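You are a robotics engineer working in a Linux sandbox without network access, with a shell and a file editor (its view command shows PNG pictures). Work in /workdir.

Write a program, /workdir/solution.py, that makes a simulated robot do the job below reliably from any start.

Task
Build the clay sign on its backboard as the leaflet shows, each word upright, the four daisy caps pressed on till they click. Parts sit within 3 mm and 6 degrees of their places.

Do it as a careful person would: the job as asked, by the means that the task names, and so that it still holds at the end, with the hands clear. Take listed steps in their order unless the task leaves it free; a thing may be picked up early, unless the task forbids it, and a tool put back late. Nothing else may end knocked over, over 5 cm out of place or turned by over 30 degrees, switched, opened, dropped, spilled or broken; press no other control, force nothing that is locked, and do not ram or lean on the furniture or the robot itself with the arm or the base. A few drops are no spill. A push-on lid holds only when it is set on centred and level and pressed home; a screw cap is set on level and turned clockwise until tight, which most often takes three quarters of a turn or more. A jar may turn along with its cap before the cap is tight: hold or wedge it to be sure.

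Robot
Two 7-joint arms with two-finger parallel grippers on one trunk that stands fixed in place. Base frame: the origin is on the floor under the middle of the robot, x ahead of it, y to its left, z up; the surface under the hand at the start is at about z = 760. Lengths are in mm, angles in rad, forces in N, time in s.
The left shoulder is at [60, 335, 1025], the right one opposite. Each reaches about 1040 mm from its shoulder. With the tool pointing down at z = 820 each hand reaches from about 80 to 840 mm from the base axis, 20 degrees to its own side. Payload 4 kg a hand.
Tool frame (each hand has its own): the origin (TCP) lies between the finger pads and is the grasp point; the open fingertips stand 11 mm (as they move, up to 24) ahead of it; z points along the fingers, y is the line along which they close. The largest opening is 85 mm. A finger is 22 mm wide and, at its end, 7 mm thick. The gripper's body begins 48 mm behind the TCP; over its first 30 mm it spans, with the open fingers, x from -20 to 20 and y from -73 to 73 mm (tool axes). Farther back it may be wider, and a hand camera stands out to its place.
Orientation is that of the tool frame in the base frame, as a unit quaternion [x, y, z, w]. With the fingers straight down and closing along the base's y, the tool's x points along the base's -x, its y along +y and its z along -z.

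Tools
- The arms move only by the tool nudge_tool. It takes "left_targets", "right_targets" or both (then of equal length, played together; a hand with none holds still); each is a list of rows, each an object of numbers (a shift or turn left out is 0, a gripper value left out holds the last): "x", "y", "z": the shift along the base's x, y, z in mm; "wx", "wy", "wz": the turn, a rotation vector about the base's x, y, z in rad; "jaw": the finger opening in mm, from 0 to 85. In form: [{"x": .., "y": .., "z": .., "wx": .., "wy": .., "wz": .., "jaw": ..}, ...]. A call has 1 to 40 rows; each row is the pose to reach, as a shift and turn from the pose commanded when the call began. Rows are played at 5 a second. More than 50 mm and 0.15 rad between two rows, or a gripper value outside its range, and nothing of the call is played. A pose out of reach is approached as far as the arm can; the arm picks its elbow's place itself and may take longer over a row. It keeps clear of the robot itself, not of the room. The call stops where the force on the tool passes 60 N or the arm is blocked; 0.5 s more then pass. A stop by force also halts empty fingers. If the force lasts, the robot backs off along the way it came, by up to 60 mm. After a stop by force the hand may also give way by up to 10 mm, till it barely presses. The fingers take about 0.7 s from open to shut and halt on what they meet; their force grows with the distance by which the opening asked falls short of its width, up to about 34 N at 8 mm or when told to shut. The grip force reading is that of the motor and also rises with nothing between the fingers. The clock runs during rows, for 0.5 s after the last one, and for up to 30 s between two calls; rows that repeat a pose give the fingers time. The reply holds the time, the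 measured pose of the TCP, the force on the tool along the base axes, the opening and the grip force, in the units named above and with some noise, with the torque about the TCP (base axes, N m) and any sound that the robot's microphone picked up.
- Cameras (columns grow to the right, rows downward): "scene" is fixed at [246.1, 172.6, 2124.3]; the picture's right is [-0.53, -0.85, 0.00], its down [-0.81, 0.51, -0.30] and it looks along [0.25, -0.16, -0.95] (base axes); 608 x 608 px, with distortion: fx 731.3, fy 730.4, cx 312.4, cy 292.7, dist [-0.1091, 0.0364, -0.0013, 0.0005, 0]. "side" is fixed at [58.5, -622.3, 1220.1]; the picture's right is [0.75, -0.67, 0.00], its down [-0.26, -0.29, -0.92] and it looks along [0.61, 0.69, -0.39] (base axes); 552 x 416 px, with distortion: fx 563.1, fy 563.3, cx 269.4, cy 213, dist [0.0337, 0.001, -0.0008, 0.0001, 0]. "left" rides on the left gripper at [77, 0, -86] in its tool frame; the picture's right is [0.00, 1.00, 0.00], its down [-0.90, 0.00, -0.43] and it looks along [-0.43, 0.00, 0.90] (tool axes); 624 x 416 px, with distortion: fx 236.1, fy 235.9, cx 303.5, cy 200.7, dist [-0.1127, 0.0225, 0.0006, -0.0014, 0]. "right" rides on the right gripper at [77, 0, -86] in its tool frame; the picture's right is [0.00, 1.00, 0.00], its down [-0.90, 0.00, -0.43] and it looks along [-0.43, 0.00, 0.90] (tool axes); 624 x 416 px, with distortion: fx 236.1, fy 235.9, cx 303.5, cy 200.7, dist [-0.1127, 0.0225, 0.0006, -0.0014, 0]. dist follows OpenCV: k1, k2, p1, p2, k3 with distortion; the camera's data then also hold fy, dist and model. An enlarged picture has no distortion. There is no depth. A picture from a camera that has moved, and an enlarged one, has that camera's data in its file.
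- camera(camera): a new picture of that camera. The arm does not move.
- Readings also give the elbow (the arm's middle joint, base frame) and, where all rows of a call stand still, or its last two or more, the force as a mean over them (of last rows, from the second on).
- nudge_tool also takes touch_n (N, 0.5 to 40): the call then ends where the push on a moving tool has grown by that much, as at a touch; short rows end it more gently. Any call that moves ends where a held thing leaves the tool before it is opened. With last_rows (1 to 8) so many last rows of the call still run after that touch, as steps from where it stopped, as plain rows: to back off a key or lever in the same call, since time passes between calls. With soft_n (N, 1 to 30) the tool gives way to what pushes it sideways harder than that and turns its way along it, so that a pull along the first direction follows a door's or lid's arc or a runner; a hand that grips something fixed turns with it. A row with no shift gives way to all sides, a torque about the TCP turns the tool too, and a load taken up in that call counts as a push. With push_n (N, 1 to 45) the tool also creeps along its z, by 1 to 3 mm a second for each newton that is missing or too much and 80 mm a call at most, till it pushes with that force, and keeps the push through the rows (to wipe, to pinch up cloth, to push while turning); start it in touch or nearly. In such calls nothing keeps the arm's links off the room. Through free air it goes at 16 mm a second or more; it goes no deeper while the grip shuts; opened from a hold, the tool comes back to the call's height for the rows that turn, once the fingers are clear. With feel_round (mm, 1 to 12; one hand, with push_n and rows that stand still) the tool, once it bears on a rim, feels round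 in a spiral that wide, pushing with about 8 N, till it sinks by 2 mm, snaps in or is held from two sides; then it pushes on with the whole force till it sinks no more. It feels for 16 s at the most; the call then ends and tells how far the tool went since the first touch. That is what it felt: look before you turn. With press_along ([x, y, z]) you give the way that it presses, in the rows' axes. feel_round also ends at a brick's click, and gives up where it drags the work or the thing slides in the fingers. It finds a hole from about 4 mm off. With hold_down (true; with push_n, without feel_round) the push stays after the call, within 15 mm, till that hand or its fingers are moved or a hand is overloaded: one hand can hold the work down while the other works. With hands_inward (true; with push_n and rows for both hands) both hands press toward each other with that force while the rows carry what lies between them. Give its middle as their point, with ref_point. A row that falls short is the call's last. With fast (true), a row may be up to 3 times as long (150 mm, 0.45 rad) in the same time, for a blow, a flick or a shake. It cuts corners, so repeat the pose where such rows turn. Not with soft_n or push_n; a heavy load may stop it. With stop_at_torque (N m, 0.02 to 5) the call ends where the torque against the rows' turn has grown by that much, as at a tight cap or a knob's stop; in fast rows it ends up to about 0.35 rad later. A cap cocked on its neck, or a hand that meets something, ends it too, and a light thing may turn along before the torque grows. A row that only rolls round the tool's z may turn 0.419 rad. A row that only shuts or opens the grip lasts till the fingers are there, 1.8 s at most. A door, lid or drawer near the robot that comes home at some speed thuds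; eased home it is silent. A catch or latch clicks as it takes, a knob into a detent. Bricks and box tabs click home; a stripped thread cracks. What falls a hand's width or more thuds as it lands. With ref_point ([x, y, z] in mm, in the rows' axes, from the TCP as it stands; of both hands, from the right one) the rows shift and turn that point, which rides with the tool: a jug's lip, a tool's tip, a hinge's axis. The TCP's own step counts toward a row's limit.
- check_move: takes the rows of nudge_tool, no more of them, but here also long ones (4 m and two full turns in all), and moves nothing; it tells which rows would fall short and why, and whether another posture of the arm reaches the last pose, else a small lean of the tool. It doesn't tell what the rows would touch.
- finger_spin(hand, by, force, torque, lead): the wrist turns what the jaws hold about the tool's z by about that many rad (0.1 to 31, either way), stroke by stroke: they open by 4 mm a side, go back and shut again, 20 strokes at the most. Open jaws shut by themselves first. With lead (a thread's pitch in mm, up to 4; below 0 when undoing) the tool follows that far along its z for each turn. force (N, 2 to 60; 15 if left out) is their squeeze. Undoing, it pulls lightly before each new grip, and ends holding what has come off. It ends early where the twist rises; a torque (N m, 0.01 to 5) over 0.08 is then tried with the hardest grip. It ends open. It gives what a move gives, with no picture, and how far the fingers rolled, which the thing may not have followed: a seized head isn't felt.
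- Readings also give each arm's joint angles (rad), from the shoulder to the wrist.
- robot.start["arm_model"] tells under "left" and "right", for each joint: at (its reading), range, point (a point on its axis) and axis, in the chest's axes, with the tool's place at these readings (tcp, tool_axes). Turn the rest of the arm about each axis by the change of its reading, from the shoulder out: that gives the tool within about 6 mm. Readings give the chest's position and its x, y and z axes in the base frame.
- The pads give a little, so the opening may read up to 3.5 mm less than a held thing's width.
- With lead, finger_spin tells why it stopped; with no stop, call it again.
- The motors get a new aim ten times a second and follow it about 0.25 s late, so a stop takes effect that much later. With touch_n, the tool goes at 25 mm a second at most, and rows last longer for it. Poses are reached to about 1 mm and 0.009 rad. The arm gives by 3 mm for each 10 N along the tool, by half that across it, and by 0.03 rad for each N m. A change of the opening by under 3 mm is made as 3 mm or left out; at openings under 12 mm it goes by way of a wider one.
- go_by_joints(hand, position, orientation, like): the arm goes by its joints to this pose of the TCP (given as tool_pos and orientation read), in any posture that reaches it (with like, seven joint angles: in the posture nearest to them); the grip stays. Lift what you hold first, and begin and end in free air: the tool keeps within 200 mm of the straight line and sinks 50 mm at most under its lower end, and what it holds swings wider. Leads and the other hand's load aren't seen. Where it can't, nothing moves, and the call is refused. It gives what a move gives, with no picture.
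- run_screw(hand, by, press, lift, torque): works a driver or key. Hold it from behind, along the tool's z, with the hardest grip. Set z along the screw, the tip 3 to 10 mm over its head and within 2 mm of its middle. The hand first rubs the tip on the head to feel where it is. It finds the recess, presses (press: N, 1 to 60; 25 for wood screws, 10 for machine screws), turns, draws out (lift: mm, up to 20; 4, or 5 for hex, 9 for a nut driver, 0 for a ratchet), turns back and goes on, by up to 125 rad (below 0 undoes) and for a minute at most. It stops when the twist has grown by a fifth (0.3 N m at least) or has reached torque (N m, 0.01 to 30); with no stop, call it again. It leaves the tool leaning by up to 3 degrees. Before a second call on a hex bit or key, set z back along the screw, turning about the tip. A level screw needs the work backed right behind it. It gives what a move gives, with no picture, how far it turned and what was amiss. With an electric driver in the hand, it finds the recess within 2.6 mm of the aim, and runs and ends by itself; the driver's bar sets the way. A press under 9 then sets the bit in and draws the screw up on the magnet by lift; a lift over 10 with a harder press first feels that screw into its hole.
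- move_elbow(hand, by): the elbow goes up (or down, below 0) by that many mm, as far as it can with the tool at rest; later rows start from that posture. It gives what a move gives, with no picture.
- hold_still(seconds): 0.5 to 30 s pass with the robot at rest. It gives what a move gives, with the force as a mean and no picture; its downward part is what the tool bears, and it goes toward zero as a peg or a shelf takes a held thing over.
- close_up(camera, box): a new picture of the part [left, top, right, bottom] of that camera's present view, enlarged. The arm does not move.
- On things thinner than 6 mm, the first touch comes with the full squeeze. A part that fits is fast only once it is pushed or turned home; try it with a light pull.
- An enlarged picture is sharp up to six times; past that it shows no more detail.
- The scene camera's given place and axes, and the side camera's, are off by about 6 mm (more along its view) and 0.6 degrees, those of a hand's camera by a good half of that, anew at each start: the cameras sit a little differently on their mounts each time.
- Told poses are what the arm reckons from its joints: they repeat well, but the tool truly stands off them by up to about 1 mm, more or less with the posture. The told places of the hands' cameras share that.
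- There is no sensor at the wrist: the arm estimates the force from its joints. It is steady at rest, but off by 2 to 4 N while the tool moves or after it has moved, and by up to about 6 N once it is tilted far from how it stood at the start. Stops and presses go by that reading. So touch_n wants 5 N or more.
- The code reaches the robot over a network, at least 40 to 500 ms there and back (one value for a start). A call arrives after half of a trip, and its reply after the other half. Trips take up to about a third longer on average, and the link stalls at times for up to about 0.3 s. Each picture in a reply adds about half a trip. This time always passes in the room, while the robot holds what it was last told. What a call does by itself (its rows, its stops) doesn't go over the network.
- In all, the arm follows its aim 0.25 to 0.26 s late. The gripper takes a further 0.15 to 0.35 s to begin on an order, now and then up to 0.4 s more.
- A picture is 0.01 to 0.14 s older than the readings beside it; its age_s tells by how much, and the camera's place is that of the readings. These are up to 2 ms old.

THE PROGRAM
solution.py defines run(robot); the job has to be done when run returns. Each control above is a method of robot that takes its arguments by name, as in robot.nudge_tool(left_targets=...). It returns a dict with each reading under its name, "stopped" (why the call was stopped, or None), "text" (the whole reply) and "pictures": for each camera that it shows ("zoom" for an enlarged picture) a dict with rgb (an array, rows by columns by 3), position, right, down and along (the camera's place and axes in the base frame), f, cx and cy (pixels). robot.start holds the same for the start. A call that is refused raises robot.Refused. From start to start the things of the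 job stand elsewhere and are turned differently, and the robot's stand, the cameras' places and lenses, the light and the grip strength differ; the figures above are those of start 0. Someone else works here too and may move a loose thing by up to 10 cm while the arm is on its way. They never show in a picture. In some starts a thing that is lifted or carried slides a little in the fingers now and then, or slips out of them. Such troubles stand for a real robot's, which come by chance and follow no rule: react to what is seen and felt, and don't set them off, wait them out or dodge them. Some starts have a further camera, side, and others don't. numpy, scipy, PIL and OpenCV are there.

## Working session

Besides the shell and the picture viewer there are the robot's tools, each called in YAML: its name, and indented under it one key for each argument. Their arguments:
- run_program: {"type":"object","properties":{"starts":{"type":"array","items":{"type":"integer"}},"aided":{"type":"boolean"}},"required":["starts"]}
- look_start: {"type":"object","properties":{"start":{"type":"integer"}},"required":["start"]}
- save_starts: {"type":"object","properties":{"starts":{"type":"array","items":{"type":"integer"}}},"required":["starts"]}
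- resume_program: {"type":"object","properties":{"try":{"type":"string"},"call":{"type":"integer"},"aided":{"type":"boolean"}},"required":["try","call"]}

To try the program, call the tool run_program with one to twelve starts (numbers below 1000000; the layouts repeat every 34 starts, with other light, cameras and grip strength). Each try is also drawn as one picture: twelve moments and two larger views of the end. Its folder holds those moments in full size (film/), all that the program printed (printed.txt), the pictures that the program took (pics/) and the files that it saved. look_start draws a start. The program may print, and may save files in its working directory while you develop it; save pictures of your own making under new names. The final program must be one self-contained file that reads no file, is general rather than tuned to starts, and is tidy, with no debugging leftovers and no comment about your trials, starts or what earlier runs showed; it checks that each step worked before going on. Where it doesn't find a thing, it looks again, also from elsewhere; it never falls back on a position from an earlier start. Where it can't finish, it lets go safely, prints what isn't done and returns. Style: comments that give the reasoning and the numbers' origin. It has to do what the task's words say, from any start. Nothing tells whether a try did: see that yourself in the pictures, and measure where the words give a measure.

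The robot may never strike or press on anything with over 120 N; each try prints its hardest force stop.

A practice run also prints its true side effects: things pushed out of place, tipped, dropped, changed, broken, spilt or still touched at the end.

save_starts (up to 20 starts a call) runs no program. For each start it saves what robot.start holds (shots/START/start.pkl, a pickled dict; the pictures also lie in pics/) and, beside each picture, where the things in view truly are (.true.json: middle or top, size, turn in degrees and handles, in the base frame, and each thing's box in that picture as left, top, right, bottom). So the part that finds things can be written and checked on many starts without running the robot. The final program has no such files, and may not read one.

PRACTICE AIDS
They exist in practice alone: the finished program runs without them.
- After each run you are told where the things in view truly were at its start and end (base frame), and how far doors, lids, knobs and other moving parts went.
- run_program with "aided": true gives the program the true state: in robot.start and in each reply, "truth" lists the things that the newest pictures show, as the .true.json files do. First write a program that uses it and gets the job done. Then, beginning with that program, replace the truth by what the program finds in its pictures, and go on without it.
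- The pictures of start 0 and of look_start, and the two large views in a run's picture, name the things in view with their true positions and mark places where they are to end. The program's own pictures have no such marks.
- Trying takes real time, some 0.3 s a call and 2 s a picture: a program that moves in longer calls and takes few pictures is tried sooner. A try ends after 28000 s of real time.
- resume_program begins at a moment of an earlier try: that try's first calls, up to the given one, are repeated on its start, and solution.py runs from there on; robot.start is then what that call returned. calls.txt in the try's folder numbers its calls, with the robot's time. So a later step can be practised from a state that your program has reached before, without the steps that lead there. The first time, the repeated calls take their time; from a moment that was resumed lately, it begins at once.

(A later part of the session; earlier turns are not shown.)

run_program:
  starts: [206,208,212,219,220,221,223,224,226,227,229,232]

```text
start 206: the program ran to its end; ended at 672 s after 400 calls; force stops 0; side effects: none; picture: runs/019_start206/film.png
truly, at the start (base frame, mm): long frame strip middle [693.0, 60.0, 773.0], turned -89.0 degrees; long frame strip middle [741.0, 55.0, 773.0], turned -91.0 degrees; short frame strip middle [551.0, -142.0, 773.0], turned 79.0 degrees; short frame strip middle [655.0, -244.0, 770.0], turned -71.0 degrees; short frame strip middle [581.0, -243.0, 772.0], turned -49.0 degrees; short frame strip middle [476.0, 31.0, 773.0], turned 152.0 degrees; word tile middle [653.0, 369.0, 774.0], turned 81.0 degrees; word tile middle [712.0, 250.0, 777.0], turned -95.0 degrees; word tile middle [491.0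, 246.0, 777.0], turned -76.0 degrees; daisy cap middle [481.0, -190.0, 775.0], turned -71.0 degrees; daisy cap middle [680.0, -87.0, 775.0], turned 14.0 degrees; daisy cap middle [754.0, -120.0, 775.0], turned 18.0 degrees; daisy cap middle [757.0, -230.0, 775.0], turned -126.0 degrees; sign backboard middle [589.0, 60.0, 783.0], turned -90.0 degrees; sign work board middle [620.0, 60.0, 764.0], turned -90.0 degrees
truly, at the end (base frame, mm): long frame strip middle [546.0, 60.0, 785.0], turned -90.0 degrees; long frame strip middle [618.0, 60.0, 785.0], turned 90.0 degrees; short frame strip middle [582.0, -47.0, 785.0], turned 90.0 degrees; short frame strip middle [581.0, 95.0, 785.0], turned 90.0 degrees; short frame strip middle [581.0, 24.0, 785.0], turned 90.0 degrees; short frame strip middle [581.0, 168.0, 785.0], turned -90.0 degrees; word tile middle [582.0, 133.0, 789.0], turned -90.0 degrees; word tile middle [581.0, 60.0, 789.0], turned -90.0 degrees; word tile middle [582.0, -12.0, 789.0], turned -90.0 degrees; daisy cap middle [618.0, -47.0, 797.0], turned 85.0 degrees; daisy cap middle [545.0, 167.0, 797.0], turned 17.0 degrees; daisy cap middle [545.0, -48.0, 797.0], turned 35.0 degrees; daisy cap middle [617.0, 167.0, 797.0], turned -59.0 degrees
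truly, parts that move: cat's head turns from -20 (shut) to 20 (open) degrees: -0 at the start, -0 to -0 on the way, -0 at the end
The sign is finished.

start 208: the program ran to its end; ended at 698 s after 388 calls; force stops 0; side effects: none; picture: runs/019_start208/film.png
truly, at the start (base frame, mm): long frame strip middle [593.0, -40.0, 773.0], turned -89.0 degrees; long frame strip middle [641.0, -45.0, 773.0], turned -91.0 degrees; short frame strip middle [556.0, -283.0, 773.0], turned 84.0 degrees; short frame strip middle [603.0, -326.0, 773.0], turned -65.0 degrees; short frame strip middle [379.0, -143.0, 773.0], turned -30.0 degrees; short frame strip middle [544.0, -220.0, 773.0], turned 34.0 degrees; word tile middle [500.0, 153.0, 777.0], turned -88.0 degrees; word tile middle [636.0, 143.0, 777.0], turned 28.0 degrees; word tile middle [391.0, 208.0, 777.0], turned -176.0 degrees; daisy cap middle [357.0, -330.0, 766.0], turned 17.0 degrees; daisy cap middle [443.0, -328.0, 775.0], turned 13.0 degrees; daisy cap middle [664.0, -244.0, 775.0], turned -172.0 degrees; daisy cap middle [459.0, -294.0, 775.0], turned 110.0 degrees; sign backboard middle [489.0, -40.0, 783.0], turned -90.0 degrees; sign work board middle [520.0, -40.0, 764.0], turned -90.0 degrees; clay sign leaflet middle [804.0, -49.0, 893.0], turned -95.0 degrees
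truly, at the end (base frame, mm): long frame strip middle [446.0, -39.0, 785.0], turned -90.0 degrees; long frame strip middle [518.0, -38.0, 785.0], turned -90.0 degrees; short frame strip middle [482.0, -3.0, 785.0], turned -90.0 degrees; short frame strip middle [482.0, 69.0, 785.0], turned 90.0 degrees; short frame strip middle [482.0, -75.0, 785.0], turned -90.0 degrees; short frame strip middle [482.0, -145.0, 785.0], turned -90.0 degrees; word tile middle [483.0, 33.0, 789.0], turned -89.0 degrees; word tile middle [482.0, -39.0, 789.0], turned -90.0 degrees; word tile middle [482.0, -110.0, 789.0], turned -90.0 degrees; daisy cap middle [446.0, -146.0, 797.0], turned 5.0 degrees; daisy cap middle [518.0, 69.0, 797.0], turned 16.0 degrees; daisy cap middle [446.0, 69.0, 797.0], turned -20.0 degrees; daisy cap middle [518.0, -146.0, 797.0], turned -161.0 degrees
The sign is finished.

start 212: the program ran to its end; ended at 839 s after 456 calls; force stops 0; side effects: none; picture: runs/019_start212/film.png
truly, at the start (base frame, mm): long frame strip middle [693.0, -40.0, 773.0], turned -89.0 degrees; long frame strip middle [741.0, -45.0, 773.0], turned -91.0 degrees; short frame strip middle [506.0, -247.0, 773.0], turned 95.0 degrees; short frame strip middle [470.0, -186.0, 772.0], turned -80.0 degrees; short frame strip middle [475.0, -77.0, 773.0], turned 29.0 degrees; short frame strip middle [632.0, -309.0, 773.0], turned -62.0 degrees; word tile middle [682.0, 249.0, 777.0], turned -63.0 degrees; word tile middle [754.0, 116.0, 777.0], turned -9.0 degrees; word tile middle [528.0, 207.0, 777.0], turned 24.0 degrees; daisy cap middle [694.0, -351.0, 766.0], turned -38.0 degrees; daisy cap middle [481.0, -349.0, 770.0], turned -61.0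 degrees; daisy cap middle [801.0, -68.0, 766.0], turned 46.0 degrees; daisy cap middle [801.0, -327.0, 766.0], turned 21.0 degrees; sign backboard middle [589.0, -40.0, 783.0], turned -90.0 degrees; sign work board middle [620.0, -40.0, 764.0], turned -90.0 degrees
truly, at the end (base frame, mm): long frame strip middle [546.0, -39.0, 785.0], turned -90.0 degrees; long frame strip middle [618.0, -39.0, 785.0], turned -90.0 degrees; short frame strip middle [582.0, -75.0, 785.0], turned 90.0 degrees; short frame strip middle [581.0, -147.0, 785.0], turned -90.0 degrees; short frame strip middle [582.0, -4.0, 785.0], turned -90.0 degrees; short frame strip middle [582.0, 68.0, 785.0], turned 90.0 degrees; word tile middle [582.0, 32.0, 789.0], turned -90.0 degrees; word tile middle [581.0, -39.0, 789.0], turned -90.0 degrees; word tile middle [581.0, -110.0, 789.0], turned -90.0 degrees; daisy cap middle [545.0, -147.0, 797.0], turned 94.0 degrees; daisy cap middle [545.0, 68.0, 797.0], turned -35.0 degrees; daisy cap middle [617.0, -147.0, 797.0], turned -177.0 degrees; daisy cap middle [618.0, 68.0, 797.0], turned -158.0 degrees
truly, parts that move: cat's head turns from -20 (shut) to 20 (open) degrees: -0 at the start, -0 to -0 on the way, -0 at the end
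The sign is finished.

start 219: the program ran to its end; ended at 665 s after 398 calls; force stops 0; side effects: none; picture: runs/019_start219/film.png
truly, at the start (base frame, mm): long frame strip middle [693.0, -40.0, 773.0], turned -89.0 degrees; long frame strip middle [741.0, -45.0, 773.0], turned -91.0 degrees; short frame strip middle [468.0, -177.0, 772.0], turned 84.0 degrees; short frame strip middle [466.0, -327.0, 771.0], turned -132.0 degrees; short frame strip middle [484.0, -78.0, 773.0], turned -126.0 degrees; short frame strip middle [639.0, -272.0, 773.0], turned 54.0 degrees; word tile middle [467.0, 57.0, 776.0], turned 47.0 degrees; word tile middle [734.0, 126.0, 777.0], turned -54.0 degrees; word tile middle [527.0, 272.0, 774.0], turned 117.0 degrees; daisy cap middle [458.0, -249.0, 766.0], turned 66.0 degrees; daisy cap middle [709.0, -333.0, 775.0], turned -66.0 degrees; daisy cap middle [761.0, -199.0, 775.0], turned -55.0 degrees; daisy cap middle [579.0, -354.0, 766.0], turned 66.0 degrees; sign backboard middle [589.0, -40.0, 783.0], turned -90.0 degrees; sign work board middle [620.0, -40.0, 764.0], turned -90.0 degrees; clay sign leaflet middle [904.0, 51.0, 893.0], turned -85.0 degrees
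truly, at the end (base frame, mm): long frame strip middle [546.0, -39.0, 785.0], turned -90.0 degrees; long frame strip middle [618.0, -39.0, 785.0], turned -90.0 degrees; short frame strip middle [582.0, -146.0, 785.0], turned 90.0 degrees; short frame strip middle [582.0, 68.0, 785.0], turned -90.0 degrees; short frame strip middle [582.0, -3.0, 785.0], turned 90.0 degrees; short frame strip middle [582.0, -75.0, 785.0], turned 90.0 degrees; word tile middle [582.0, 33.0, 789.0], turned -90.0 degrees; word tile middle [581.0, -40.0, 789.0], turned -91.0 degrees; word tile middle [582.0, -110.0, 789.0], turned -90.0 degrees; daisy cap middle [546.0, 69.0, 797.0], turned -176.0 degrees; daisy cap middle [618.0, -146.0, 797.0], turned 111.0 degrees; daisy cap middle [618.0, 69.0, 797.0], turned -32.0 degrees; daisy cap middle [546.0, -146.0, 797.0], turned 5.0 degrees
The sign is finished.

start 220: the program ran to its end; ended at 733 s after 431 calls; force stops 0; side effects: none; picture: runs/019_start220/film.png
truly, at the start (base frame, mm): long frame strip middle [643.0, 60.0, 773.0], turned -89.0 degrees; long frame strip middle [691.0, 55.0, 773.0], turned -91.0 degrees; short frame strip middle [445.0, -252.0, 770.0], turned 16.0 degrees; short frame strip middle [591.0, -207.0, 773.0], turned 61.0 degrees; short frame strip middle [565.0, -120.0, 773.0], turned -89.0 degrees; short frame strip middle [666.0, -233.0, 773.0], turned -62.0 degrees; word tile middle [631.0, 363.0, 776.0], turned 112.0 degrees; word tile middle [678.0, 240.0, 777.0], turned -38.0 degrees; word tile middle [471.0, 309.0, 777.0], turned 74.0 degrees; daisy cap middle [632.0, -84.0, 775.0], turned 164.0 degrees; daisy cap middle [721.0, -253.0, 766.0], turned 71.0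 degrees; daisy cap middle [745.0, -90.0, 766.0], turned -172.0 degrees; daisy cap middle [468.0, -97.0, 775.0], turned -78.0 degrees; sign backboard middle [539.0, 60.0, 783.0], turned -90.0 degrees; sign work board middle [570.0, 60.0, 764.0], turned -90.0 degrees
truly, at the end (base frame, mm): long frame strip middle [495.0, 60.0, 785.0], turned -90.0 degrees; long frame strip middle [567.0, 60.0, 785.0], turned -90.0 degrees; short frame strip middle [532.0, 167.0, 785.0], turned -90.0 degrees; short frame strip middle [532.0, 96.0, 785.0], turned -90.0 degrees; short frame strip middle [532.0, 25.0, 785.0], turned 90.0 degrees; short frame strip middle [531.0, -47.0, 785.0], turned 90.0 degrees; word tile middle [531.0, 132.0, 789.0], turned -90.0 degrees; word tile middle [532.0, 60.0, 789.0], turned -90.0 degrees; word tile middle [532.0, -11.0, 789.0], turned -90.0 degrees; daisy cap middle [568.0, -47.0, 797.0], turned 150.0 degrees; daisy cap middle [496.0, -47.0, 797.0], turned 7.0 degrees; daisy cap middle [568.0, 168.0, 797.0], turned -88.0 degrees; daisy cap middle [496.0, 168.0, 797.0], turned -109.0 degrees
truly, parts that move: cat's head turns from -20 (shut) to 20 (open) degrees: -0 at the start, -0 to -0 on the way, -0 at the end
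The sign is finished.

start 221: the program ran to its end; ended at 637 s after 392 calls; force stops 0; side effects: none; picture: runs/019_start221/film.png
truly, at the start (base frame, mm): long frame strip middle [643.0, 10.0, 773.0], turned -89.0 degrees; long frame strip middle [691.0, 5.0, 773.0], turned -91.0 degrees; short frame strip middle [651.0, -302.0, 770.0], turned -6.0 degrees; short frame strip middle [499.0, -258.0, 773.0], turned 147.0 degrees; short frame strip middle [574.0, -283.0, 773.0], turned 153.0 degrees; short frame strip middle [410.0, 10.0, 770.0], turned 153.0 degrees; word tile middle [470.0, 297.0, 777.0], turned 103.0 degrees; word tile middle [679.0, 228.0, 777.0], turned -150.0 degrees; word tile middle [429.0, 194.0, 777.0], turned -158.0 degrees; daisy cap middle [729.0, -298.0, 766.0], turned 83.0 degrees; daisy cap middle [642.0, -142.0, 775.0], turned 42.0 degrees; daisy cap middle [698.0, -189.0, 775.0], turned 30.0 degrees; daisy cap middle [638.0, -177.0, 775.0], turned 84.0 degrees; sign backboard middle [539.0, 10.0, 783.0], turned -90.0 degrees; sign work board middle [570.0, 10.0, 764.0], turned -90.0 degrees
truly, at the end (base frame, mm): long frame strip middle [496.0, 11.0, 785.0], turned -90.0 degrees; long frame strip middle [567.0, 11.0, 785.0], turned -90.0 degrees; short frame strip middle [531.0, -96.0, 785.0], turned -90.0 degrees; short frame strip middle [531.0, 47.0, 785.0], turned -89.0 degrees; short frame strip middle [531.0, 118.0, 785.0], turned -90.0 degrees; short frame strip middle [532.0, -25.0, 785.0], turned 90.0 degrees; word tile middle [532.0, 83.0, 789.0], turned -90.0 degrees; word tile middle [531.0, 11.0, 789.0], turned -90.0 degrees; word tile middle [531.0, -61.0, 789.0], turned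 -90.0 degrees; daisy cap middle [567.0, 119.0, 797.0], turned -16.0 degrees; daisy cap middle [568.0, -96.0, 797.0], turned 17.0 degrees; daisy cap middle [496.0, -96.0, 797.0], turned 11.0 degrees; daisy cap middle [495.0, 118.0, 797.0], turned 160.0 degrees
truly, parts that move: cat's head turns from -20 (shut) to 20 (open) degrees: -0 at the start, -0 to -0 on the way, -0 at the end
The sign is finished.

start 223: the program ran to its end; ended at 924 s after 461 calls; force stops 0; side effects: none; picture: runs/019_start223/film.png
truly, at the start (base frame, mm): long frame strip middle [593.0, 110.0, 773.0], turned -89.0 degrees; long frame strip middle [641.0, 105.0, 773.0], turned -91.0 degrees; short frame strip middle [364.0, 72.0, 769.0], turned -167.0 degrees; short frame strip middle [430.0, -165.0, 773.0], turned 37.0 degrees; short frame strip middle [494.0, -185.0, 773.0], turned -70.0 degrees; short frame strip middle [607.0, -207.0, 768.0], turned -111.0 degrees; word tile middle [450.0, 306.0, 777.0], turned 63.0 degrees; word tile middle [612.0, 300.0, 777.0], turned -95.0 degrees; word tile middle [605.0, 403.0, 777.0], turned 27.0 degrees; daisy cap middle [436.0, -92.0, 775.0], turned 34.0 degrees; daisy cap middle [358.0, -23.0, 766.0], turned 178.0 degrees; daisy cap middle [653.0, -56.0, 775.0], turned -34.0 degrees; daisy cap middle [603.0, -111.0, 775.0], turned 105.0 degrees; sign backboard middle [489.0, 110.0, 783.0], turned -90.0 degrees; sign work board middle [520.0, 110.0, 764.0], turned -90.0 degrees; clay sign leaflet middle [809.0, 179.0, 893.0], turned -92.0 degrees
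truly, at the end (base frame, mm): long frame strip middle [446.0, 110.0, 785.0], turned -90.0 degrees; long frame strip middle [518.0, 110.0, 785.0], turned -90.0 degrees; short frame strip middle [482.0, 74.0, 785.0], turned 90.0 degrees; short frame strip middle [482.0, 3.0, 785.0], turned -90.0 degrees; short frame strip middle [482.0, 146.0, 785.0], turned 90.0 degrees; short frame strip middle [481.0, 218.0, 785.0], turned 90.0 degrees; word tile middle [481.0, 182.0, 789.0], turned -91.0 degrees; word tile middle [482.0, 109.0, 789.0], turned -90.0 degrees; word tile middle [482.0, 38.0, 789.0], turned -90.0 degrees; daisy cap middle [518.0, 218.0, 797.0], turned 16.0 degrees; daisy cap middle [445.0, 218.0, 797.0], turned -51.0 degrees; daisy cap middle [446.0, 3.0, 797.0], turned -74.0 degrees; daisy cap middle [518.0, 3.0, 797.0], turned -135.0 degrees
truly, parts that move: cat's head turns from -20 (shut) to 20 (open) degrees: -0 at the start, -0 to -0 on the way, -0 at the end
Setback: the left hand was stopped in row 15 (left hand): the held thing left the tool; the commanded pose is now the measured one.
Setback: the left hand was stopped in row 7 (left hand): the held thing left the tool; the commanded pose is now the measured one.
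The sign is finished.

start 224: the program ran to its end; ended at 842 s after 435 calls; force stops 0; side effects: none; picture: runs/019_start224/film.png
truly, at the start (base frame, mm): long frame strip middle [693.0, 110.0, 773.0], turned -89.0 degrees; long frame strip middle [741.0, 105.0, 773.0], turned -91.0 degrees; short frame strip middle [511.0, -82.0, 773.0], turned 119.0 degrees; short frame strip middle [469.0, 23.0, 771.0], turned 24.0 degrees; short frame strip middle [601.0, -110.0, 773.0], turned 115.0 degrees; short frame strip middle [663.0, -185.0, 773.0], turned -84.0 degrees; word tile middle [568.0, 424.0, 774.0], turned 152.0 degrees; word tile middle [712.0, 300.0, 777.0], turned -95.0 degrees; word tile middle [627.0, 312.0, 777.0], turned 85.0 degrees; daisy cap middle [476.0, -176.0, 775.0], turned -34.0 degrees; daisy cap middle [559.0, -198.0, 770.0], turned 18.0 degrees; daisy cap middle [751.0, -85.0, 775.0], turned -67.0 degrees; daisy cap middle [600.0, -169.0, 775.0], turned -180.0 degrees; sign backboard middle [589.0, 110.0, 783.0], turned -90.0 degrees; sign work board middle [620.0, 110.0, 764.0], turned -90.0 degrees
truly, at the end (base frame, mm): long frame strip middle [546.0, 110.0, 785.0], turned 90.0 degrees; long frame strip middle [618.0, 110.0, 785.0], turned -90.0 degrees; short frame strip middle [582.0, 218.0, 785.0], turned -90.0 degrees; short frame strip middle [582.0, 147.0, 785.0], turned 90.0 degrees; short frame strip middle [582.0, 3.0, 785.0], turned -90.0 degrees; short frame strip middle [582.0, 75.0, 785.0], turned 90.0 degrees; word tile middle [581.0, 182.0, 789.0], turned -90.0 degrees; word tile middle [582.0, 110.0, 789.0], turned -90.0 degrees; word tile middle [581.0, 39.0, 789.0],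 turned -90.0 degrees; daisy cap middle [546.0, 218.0, 797.0], turned 68.0 degrees; daisy cap middle [546.0, 3.0, 797.0], turned -41.0 degrees; daisy cap middle [618.0, 3.0, 797.0], turned 41.0 degrees; daisy cap middle [618.0, 218.0, 797.0], turned 79.0 degrees
Setback: the fingers met something beside the long frame strip.
The sign is finished.

start 226: the program ran to its end; ended at 751 s after 440 calls; force stops 0; side effects: none; picture: runs/019_start226/film.png
truly, at the start (base frame, mm): long frame strip middle [643.0, -90.0, 773.0], turned -89.0 degrees; long frame strip middle [691.0, -95.0, 773.0], turned -91.0 degrees; short frame strip middle [648.0, -346.0, 773.0], turned 87.0 degrees; short frame strip middle [411.0, -399.0, 764.0], turned -148.0 degrees; short frame strip middle [630.0, -384.0, 773.0], turned 91.0 degrees; short frame strip middle [486.0, -360.0, 773.0], turned -34.0 degrees; word tile middle [531.0, 211.0, 776.0], turned -126.0 degrees; word tile middle [662.0, 100.0, 777.0], turned -95.0 degrees; word tile middle [419.0, 132.0, 776.0], turned -22.0 degrees; daisy cap middle [629.0, -233.0, 775.0], turned 71.0 degrees; daisy cap middle [542.0, -405.0, 766.0], turned 116.0 degrees; daisy cap middle [688.0, -296.0, 775.0], turned -1.0 degrees; daisy cap middle [744.0, -370.0, 766.0], turned -20.0 degrees; sign backboard middle [539.0, -90.0, 783.0], turned -90.0 degrees; sign work board middle [570.0, -90.0, 764.0], turned -90.0 degrees
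truly, at the end (base frame, mm): long frame strip middle [496.0, -89.0, 785.0], turned -90.0 degrees; long frame strip middle [568.0, -89.0, 785.0], turned -90.0 degrees; short frame strip middle [532.0, 18.0, 785.0], turned -90.0 degrees; short frame strip middle [532.0, -125.0, 785.0], turned 90.0 degrees; short frame strip middle [532.0, -54.0, 785.0], turned -90.0 degrees; short frame strip middle [532.0, -197.0, 785.0], turned -90.0 degrees; word tile middle [532.0, -18.0, 789.0], turned -90.0 degrees; word tile middle [532.0, -90.0, 789.0], turned -90.0 degrees; word tile middle [532.0, -161.0, 789.0], turned -90.0 degrees; daisy cap middle [568.0, -197.0, 797.0], turned 111.0 degrees; daisy cap middle [496.0, 18.0, 797.0], turned 153.0 degrees; daisy cap middle [496.0, -197.0, 797.0], turned -73.0 degrees; daisy cap middle [568.0, 18.0, 797.0], turned 18.0 degrees
The sign is finished.

start 227: the program ran to its end; ended at 859 s after 453 calls; force stops 0; side effects: none; picture: runs/019_start227/film.png
truly, at the start (base frame, mm): long frame strip middle [693.0, 60.0, 773.0], turned -89.0 degrees; long frame strip middle [741.0, 55.0, 773.0], turned -91.0 degrees; short frame strip middle [676.0, -199.0, 773.0], turned 14.0 degrees; short frame strip middle [591.0, -245.0, 770.0], turned -113.0 degrees; short frame strip middle [460.0, 20.0, 770.0], turned 133.0 degrees; short frame strip middle [461.0, -107.0, 768.0], turned -178.0 degrees; word tile middle [668.0, 335.0, 777.0], turned 115.0 degrees; word tile middle [712.0, 250.0, 777.0], turned -95.0 degrees; word tile middle [501.0, 358.0, 777.0], turned -49.0 degrees; daisy cap middle [598.0, -120.0, 775.0], turned -56.0 degrees; daisy cap middle [756.0, -212.0, 775.0], turned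 -155.0 degrees; daisy cap middle [713.0, -104.0, 775.0], turned 59.0 degrees; daisy cap middle [504.0, -261.0, 766.0], turned -79.0 degrees; sign backboard middle [589.0, 60.0, 783.0], turned -90.0 degrees; sign work board middle [620.0, 60.0, 764.0], turned -90.0 degrees
truly, at the end (base frame, mm): long frame strip middle [546.0, 63.0, 785.0], turned -90.0 degrees; long frame strip middle [618.0, 63.0, 785.0], turned -90.0 degrees; short frame strip middle [582.0, -45.0, 785.0], turned -90.0 degrees; short frame strip middle [582.0, 98.0, 785.0], turned -90.0 degrees; short frame strip middle [582.0, 170.0, 785.0], turned -90.0 degrees; short frame strip middle [582.0, 27.0, 785.0], turned -90.0 degrees; word tile middle [582.0, 134.0, 789.0], turned -91.0 degrees; word tile middle [583.0, 62.0, 789.0], turned -91.0 degrees; word tile middle [582.0, -8.0, 789.0], turned -90.0 degrees; daisy cap middle [546.0, -45.0, 797.0], turned -54.0 degrees; daisy cap middle [618.0, -45.0, 797.0], turned -46.0 degrees; daisy cap middle [618.0, 170.0, 797.0], turned 116.0 degrees; daisy cap middle [546.0, 170.0, 797.0], turned 93.0 degrees
truly, parts that move: cat's head turns from -20 (shut) to 20 (open) degrees: -0 at the start, -0 to -0 on the way, -0 at the end
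The sign is finished.

start 229: the program ran to its end; ended at 706 s after 405 calls; force stops 0; side effects: none; picture: runs/019_start229/film.png
truly, at the start (base frame, mm): long frame strip middle [693.0, -40.0, 773.0], turned -89.0 degrees; long frame strip middle [741.0, -45.0, 773.0], turned -91.0 degrees; short frame strip middle [530.0, -322.0, 773.0], turned -50.0 degrees; short frame strip middle [458.0, -333.0, 767.0], turned -155.0 degrees; short frame strip middle [496.0, 36.0, 773.0], turned -167.0 degrees; short frame strip middle [459.0, -109.0, 769.0], turned -160.0 degrees; word tile middle [546.0, 146.0, 777.0], turned -173.0 degrees; word tile middle [729.0, 166.0, 777.0], turned 51.0 degrees; word tile middle [495.0, 224.0, 777.0], turned -165.0 degrees; daisy cap middle [558.0, -233.0, 775.0], turned 105.0 degrees; daisy cap middle [738.0, -328.0, 775.0], turned -29.0 degrees; daisy cap middle [744.0, -188.0, 775.0], turned 82.0 degrees; daisy cap middle [657.0, -333.0, 775.0], turned -6.0 degrees; sign backboard middle [589.0, -40.0, 783.0], turned -90.0 degrees; sign work board middle [620.0, -40.0, 764.0], turned -90.0 degrees
truly, at the end (base frame, mm): long frame strip middle [546.0, -38.0, 785.0], turned -90.0 degrees; long frame strip middle [618.0, -38.0, 785.0], turned -90.0 degrees; short frame strip middle [583.0, 69.0, 785.0], turned 90.0 degrees; short frame strip middle [583.0, -3.0, 785.0], turned -90.0 degrees; short frame strip middle [582.0, -146.0, 785.0], turned 90.0 degrees; short frame strip middle [582.0, -74.0, 785.0], turned 90.0 degrees; word tile middle [581.0, 33.0, 789.0], turned -91.0 degrees; word tile middle [582.0, -39.0, 789.0], turned -90.0 degrees; word tile middle [583.0, -109.0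, 789.0], turned -91.0 degrees; daisy cap middle [619.0, -146.0, 797.0], turned -95.0 degrees; daisy cap middle [618.0, 69.0, 797.0], turned -68.0 degrees; daisy cap middle [546.0, -146.0, 797.0], turned -45.0 degrees; daisy cap middle [546.0, 69.0, 797.0], turned 161.0 degrees
The sign is finished.

start 232: the program ran to its end; ended at 762 s after 427 calls; force stops 0; side effects: none; picture: runs/019_start232/film.png
truly, at the start (base frame, mm): long frame strip middle [643.0, -40.0, 773.0], turned -89.0 degrees; long frame strip middle [691.0, -45.0, 773.0], turned -91.0 degrees; short frame strip middle [430.0, -276.0, 773.0], turned -176.0 degrees; short frame strip middle [580.0, -285.0, 773.0], turned 72.0 degrees; short frame strip middle [619.0, -345.0, 771.0], turned 156.0 degrees; short frame strip middle [462.0, -351.0, 770.0], turned -28.0 degrees; word tile middle [526.0, 242.0, 777.0], turned -159.0 degrees; word tile middle [684.0, 146.0, 777.0], turned 62.0 degrees; word tile middle [622.0, 255.0, 777.0], turned 23.0 degrees; daisy cap middle [574.0, -244.0, 775.0], turned 81.0 degrees; daisy cap middle [728.0, -295.0, 770.0], turned 111.0 degrees; daisy cap middle [728.0, -82.0, 770.0], turned 90.0 degrees; daisy cap middle [668.0, -317.0, 775.0], turned -67.0 degrees; sign backboard middle [539.0, -40.0, 783.0], turned -90.0 degrees; sign work board middle [570.0, -40.0, 764.0], turned -90.0 degrees
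truly, at the end (base frame, mm): long frame strip middle [496.0, -39.0, 785.0], turned -90.0 degrees; long frame strip middle [568.0, -39.0, 785.0], turned -90.0 degrees; short frame strip middle [532.0, -146.0, 785.0], turned 90.0 degrees; short frame strip middle [533.0, 68.0, 785.0], turned -90.0 degrees; short frame strip middle [533.0, -4.0, 785.0], turned -90.0 degrees; short frame strip middle [532.0, -75.0, 785.0], turned -90.0 degrees; word tile middle [533.0, 32.0, 789.0], turned -90.0 degrees; word tile middle [532.0, -39.0, 789.0], turned -90.0 degrees; word tile middle [532.0, -111.0, 789.0], turned -90.0 degrees; daisy cap middle [569.0, 68.0, 797.0], turned -20.0 degrees; daisy cap middle [496.0, 68.0, 797.0], turned -157.0 degrees; daisy cap middle [496.0, -146.0, 797.0], turned 43.0 degrees; daisy cap middle [568.0, -147.0, 797.0], turned 96.0 degrees
truly, parts that move: cat's head turns from -20 (shut) to 20 (open) degrees: -0 at the start, -0 to -0 on the way, -0 at the end
Setback: the short frame strip has been moved.
The sign is finished.
```

```bash
cd /workdir; md5sum solution.py; ls runs/019_start224 runs/019_start224/film; ls runs/019_start224/pics | head -60 | tr '\n' ' '; echo; sed -n 1,75p runs/019_start224/calls.txt | cut -c1-150 | tr '\n' '|'; python3 -c "
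import cv2; print(cv2.imread('runs/019_start224/film.png').shape)"
```

```text
fbb694db37f8faf0bb29602fafe27101  solution.py
runs/019_start224:
calls.txt
film
film.png
pics
printed.txt
solution.py

runs/019_start224/film:
00_0s.png
01_30s.png
02_65s.png
03_104s.png
04_138s.png
05_209s.png
06_277s.png
07_350s.png
08_434s.png
09_537s.png
10_700s.png
11_842s.png
000_left.json 000_left.png 000_right.json 000_right.png 000_scene.json 000_scene.png 000_side.json 000_side.png 006_zoom.json 006_zoom.png 008_zoom.json 008_zoom.png 012_zoom.json 012_zoom.png 014_zoom.json 014_zoom.png 022_zoom.json 022_zoom.png 024_zoom.json 024_zoom.png 029_zoom.json 029_zoom.png 031_zoom.json 031_zoom.png 035_zoom.json 035_zoom.png 037_zoom.json 037_zoom.png 045_zoom.json 045_zoom.png 048_zoom.json 048_zoom.png 052_zoom.json 052_zoom.png 055_zoom.json 055_zoom.png 057_zoom.json 057_zoom.png 060_zoom.json 060_zoom.png 068_zoom.json 068_zoom.png 070_zoom.json 070_zoom.png 074_zoom.json 074_zoom.png 076_zoom.json 076_zoom.png 080_zoom.json 080_zoom.png 082_zoom.json 082_zoom.png 084_zoom.json 084_zoom.png 087_zoom.json 087_zoom.png 100_zoom.json 100_zoom.png 102_zoom.json 102_zoom.png 
1 7.2 s go_by_joints|2 10.8 s go_by_joints|3 13.7 s nudge_tool|4 13.8 s close_up|5 17.8 s nudge_tool|6 18.0 s close_up|7 23.2 s nudge_tool|8 24.9 s nudge_tool|9 25.2 s close_up|10 27.3 s nudge_tool|11 27.5 s close_up|12 29.8 s nudge_tool|13 31.6 s nudge_tool|14 34.2 s nudge_tool|15 35.8 s nudge_tool|16 38.2 s nudge_tool|17 38.5 s close_up|18 40.7 s nudge_tool|19 40.9 s close_up|20 44.7 s nudge_tool|21 48.7 s nudge_tool|22 48.9 s close_up|23 52.7 s nudge_tool|24 52.9 s close_up|25 58.3 s nudge_tool|26 60.0 s nudge_tool|27 60.2 s close_up|28 62.2 s nudge_tool|29 62.4 s close_up|30 64.7 s nudge_tool|31 66.8 s nudge_tool|32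 69.8 s nudge_tool|33 71.4 s nudge_tool|34 73.9 s nudge_tool|35 74.1 s close_up|36 76.4 s nudge_tool|37 76.6 s close_up|38 98.9 s nudge_tool|39 102.2 s nudge_tool|40 102.4 s close_up|41 104.4 s nudge_tool|42 104.6 s close_up|43 106.5 s nudge_tool|44 106.6 s close_up|45 112.1 s nudge_tool|46 112.3 s close_up|47 114.5 s nudge_tool|48 116.8 s nudge_tool|49 118.7 s nudge_tool|50 123.0 s nudge_tool|51 127.6 s nudge_tool|52 127.8 s close_up|53 130.0 s nudge_tool|54 130.2 s close_up|55 133.8 s nudge_tool|56 138.3 s nudge_tool|57 138.5 s close_up|58 140.7 s nudge_tool|59 140.9 s close_up|60 162.3 s nudge_tool|61 165.8 s nudge_tool|62 166.0 s close_up|63 168.2 s nudge_tool|64 168.4 s close_up|65 170.3 s nudge_tool|66 170.5 s close_up|67 185.1 s nudge_tool|68 185.3 s close_up|69 187.7 s nudge_tool|70 190.0 s nudge_tool|71 191.9 s nudge_tool|72 197.6 s nudge_tool|73 201.3 s nudge_tool|74 203.6 s nudge_tool|75 206.5 s nudge_tool|(1000, 1280, 3)
```

View /workdir/runs/019_start224/film.png

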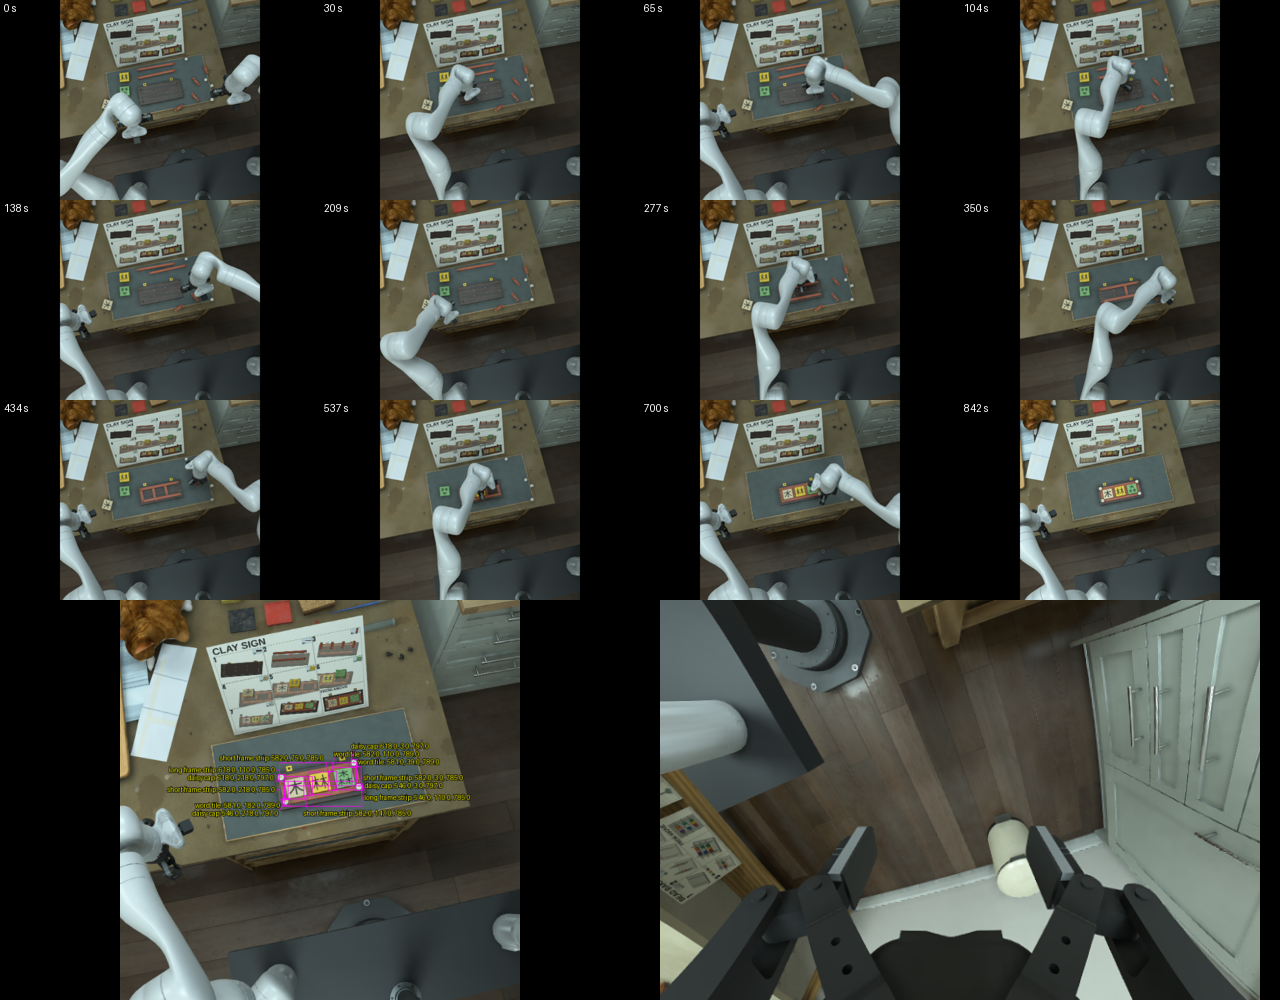

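```bash
cd /workdir; python3 - <<'EOF'
import cv2,glob,json,numpy as np
r='runs/019_start224/'
ims=[]
for f in ('film/02_65s.png','film/04_138s.png'):
    im=cv2.imread(r+f); h=im.shape[0]; s=h/608
    ims.append(cv2.resize(im[int(130*s):int(380*s),int(120*s):int(495*s)],(480,320),interpolation=cv2.INTER_CUBIC))
for n in ('057','060','068','070'):
    im=cv2.imread(r+'pics/%s_zoom.png'%n); k=min(480/im.shape[1],320/im.shape[0]); im=cv2.resize(im,None,fx=k,fy=k)
    c=np.zeros((320,480,3),np.uint8); c[:im.shape[0],:im.shape[1]]=im[:320,:480]; cv2.putText(c,n,(5,20),0,0.7,(255,255,255),2); ims.append(c)
cv2.imwrite('/tmp/s224.png',np.vstack([np.hstack(ims[:3]),np.hstack(ims[3:])]))
tiles=[]
for d in sorted(glob.glob('runs/019_start*')):
    f=sorted(glob.glob(d+'/pics/*_zoom.png'))[-1]; im=cv2.imread(f); k=min(400/im.shape[1],270/im.shape[0]); im=cv2.resize(im,None,fx=k,fy=k)
    c=np.zeros((270,400,3),np.uint8); c[:im.shape[0],:im.shape[1]]=im[:270,:400]; cv2.putText(c,d[-3:],(5,22),0,0.7,(255,255,255),2); tiles.append(c)
cv2.imwrite('/tmp/ends.png',np.vstack([np.hstack(tiles[i:i+4]) for i in range(0,12,4)]))
EOF
```

```text
(no output)
```

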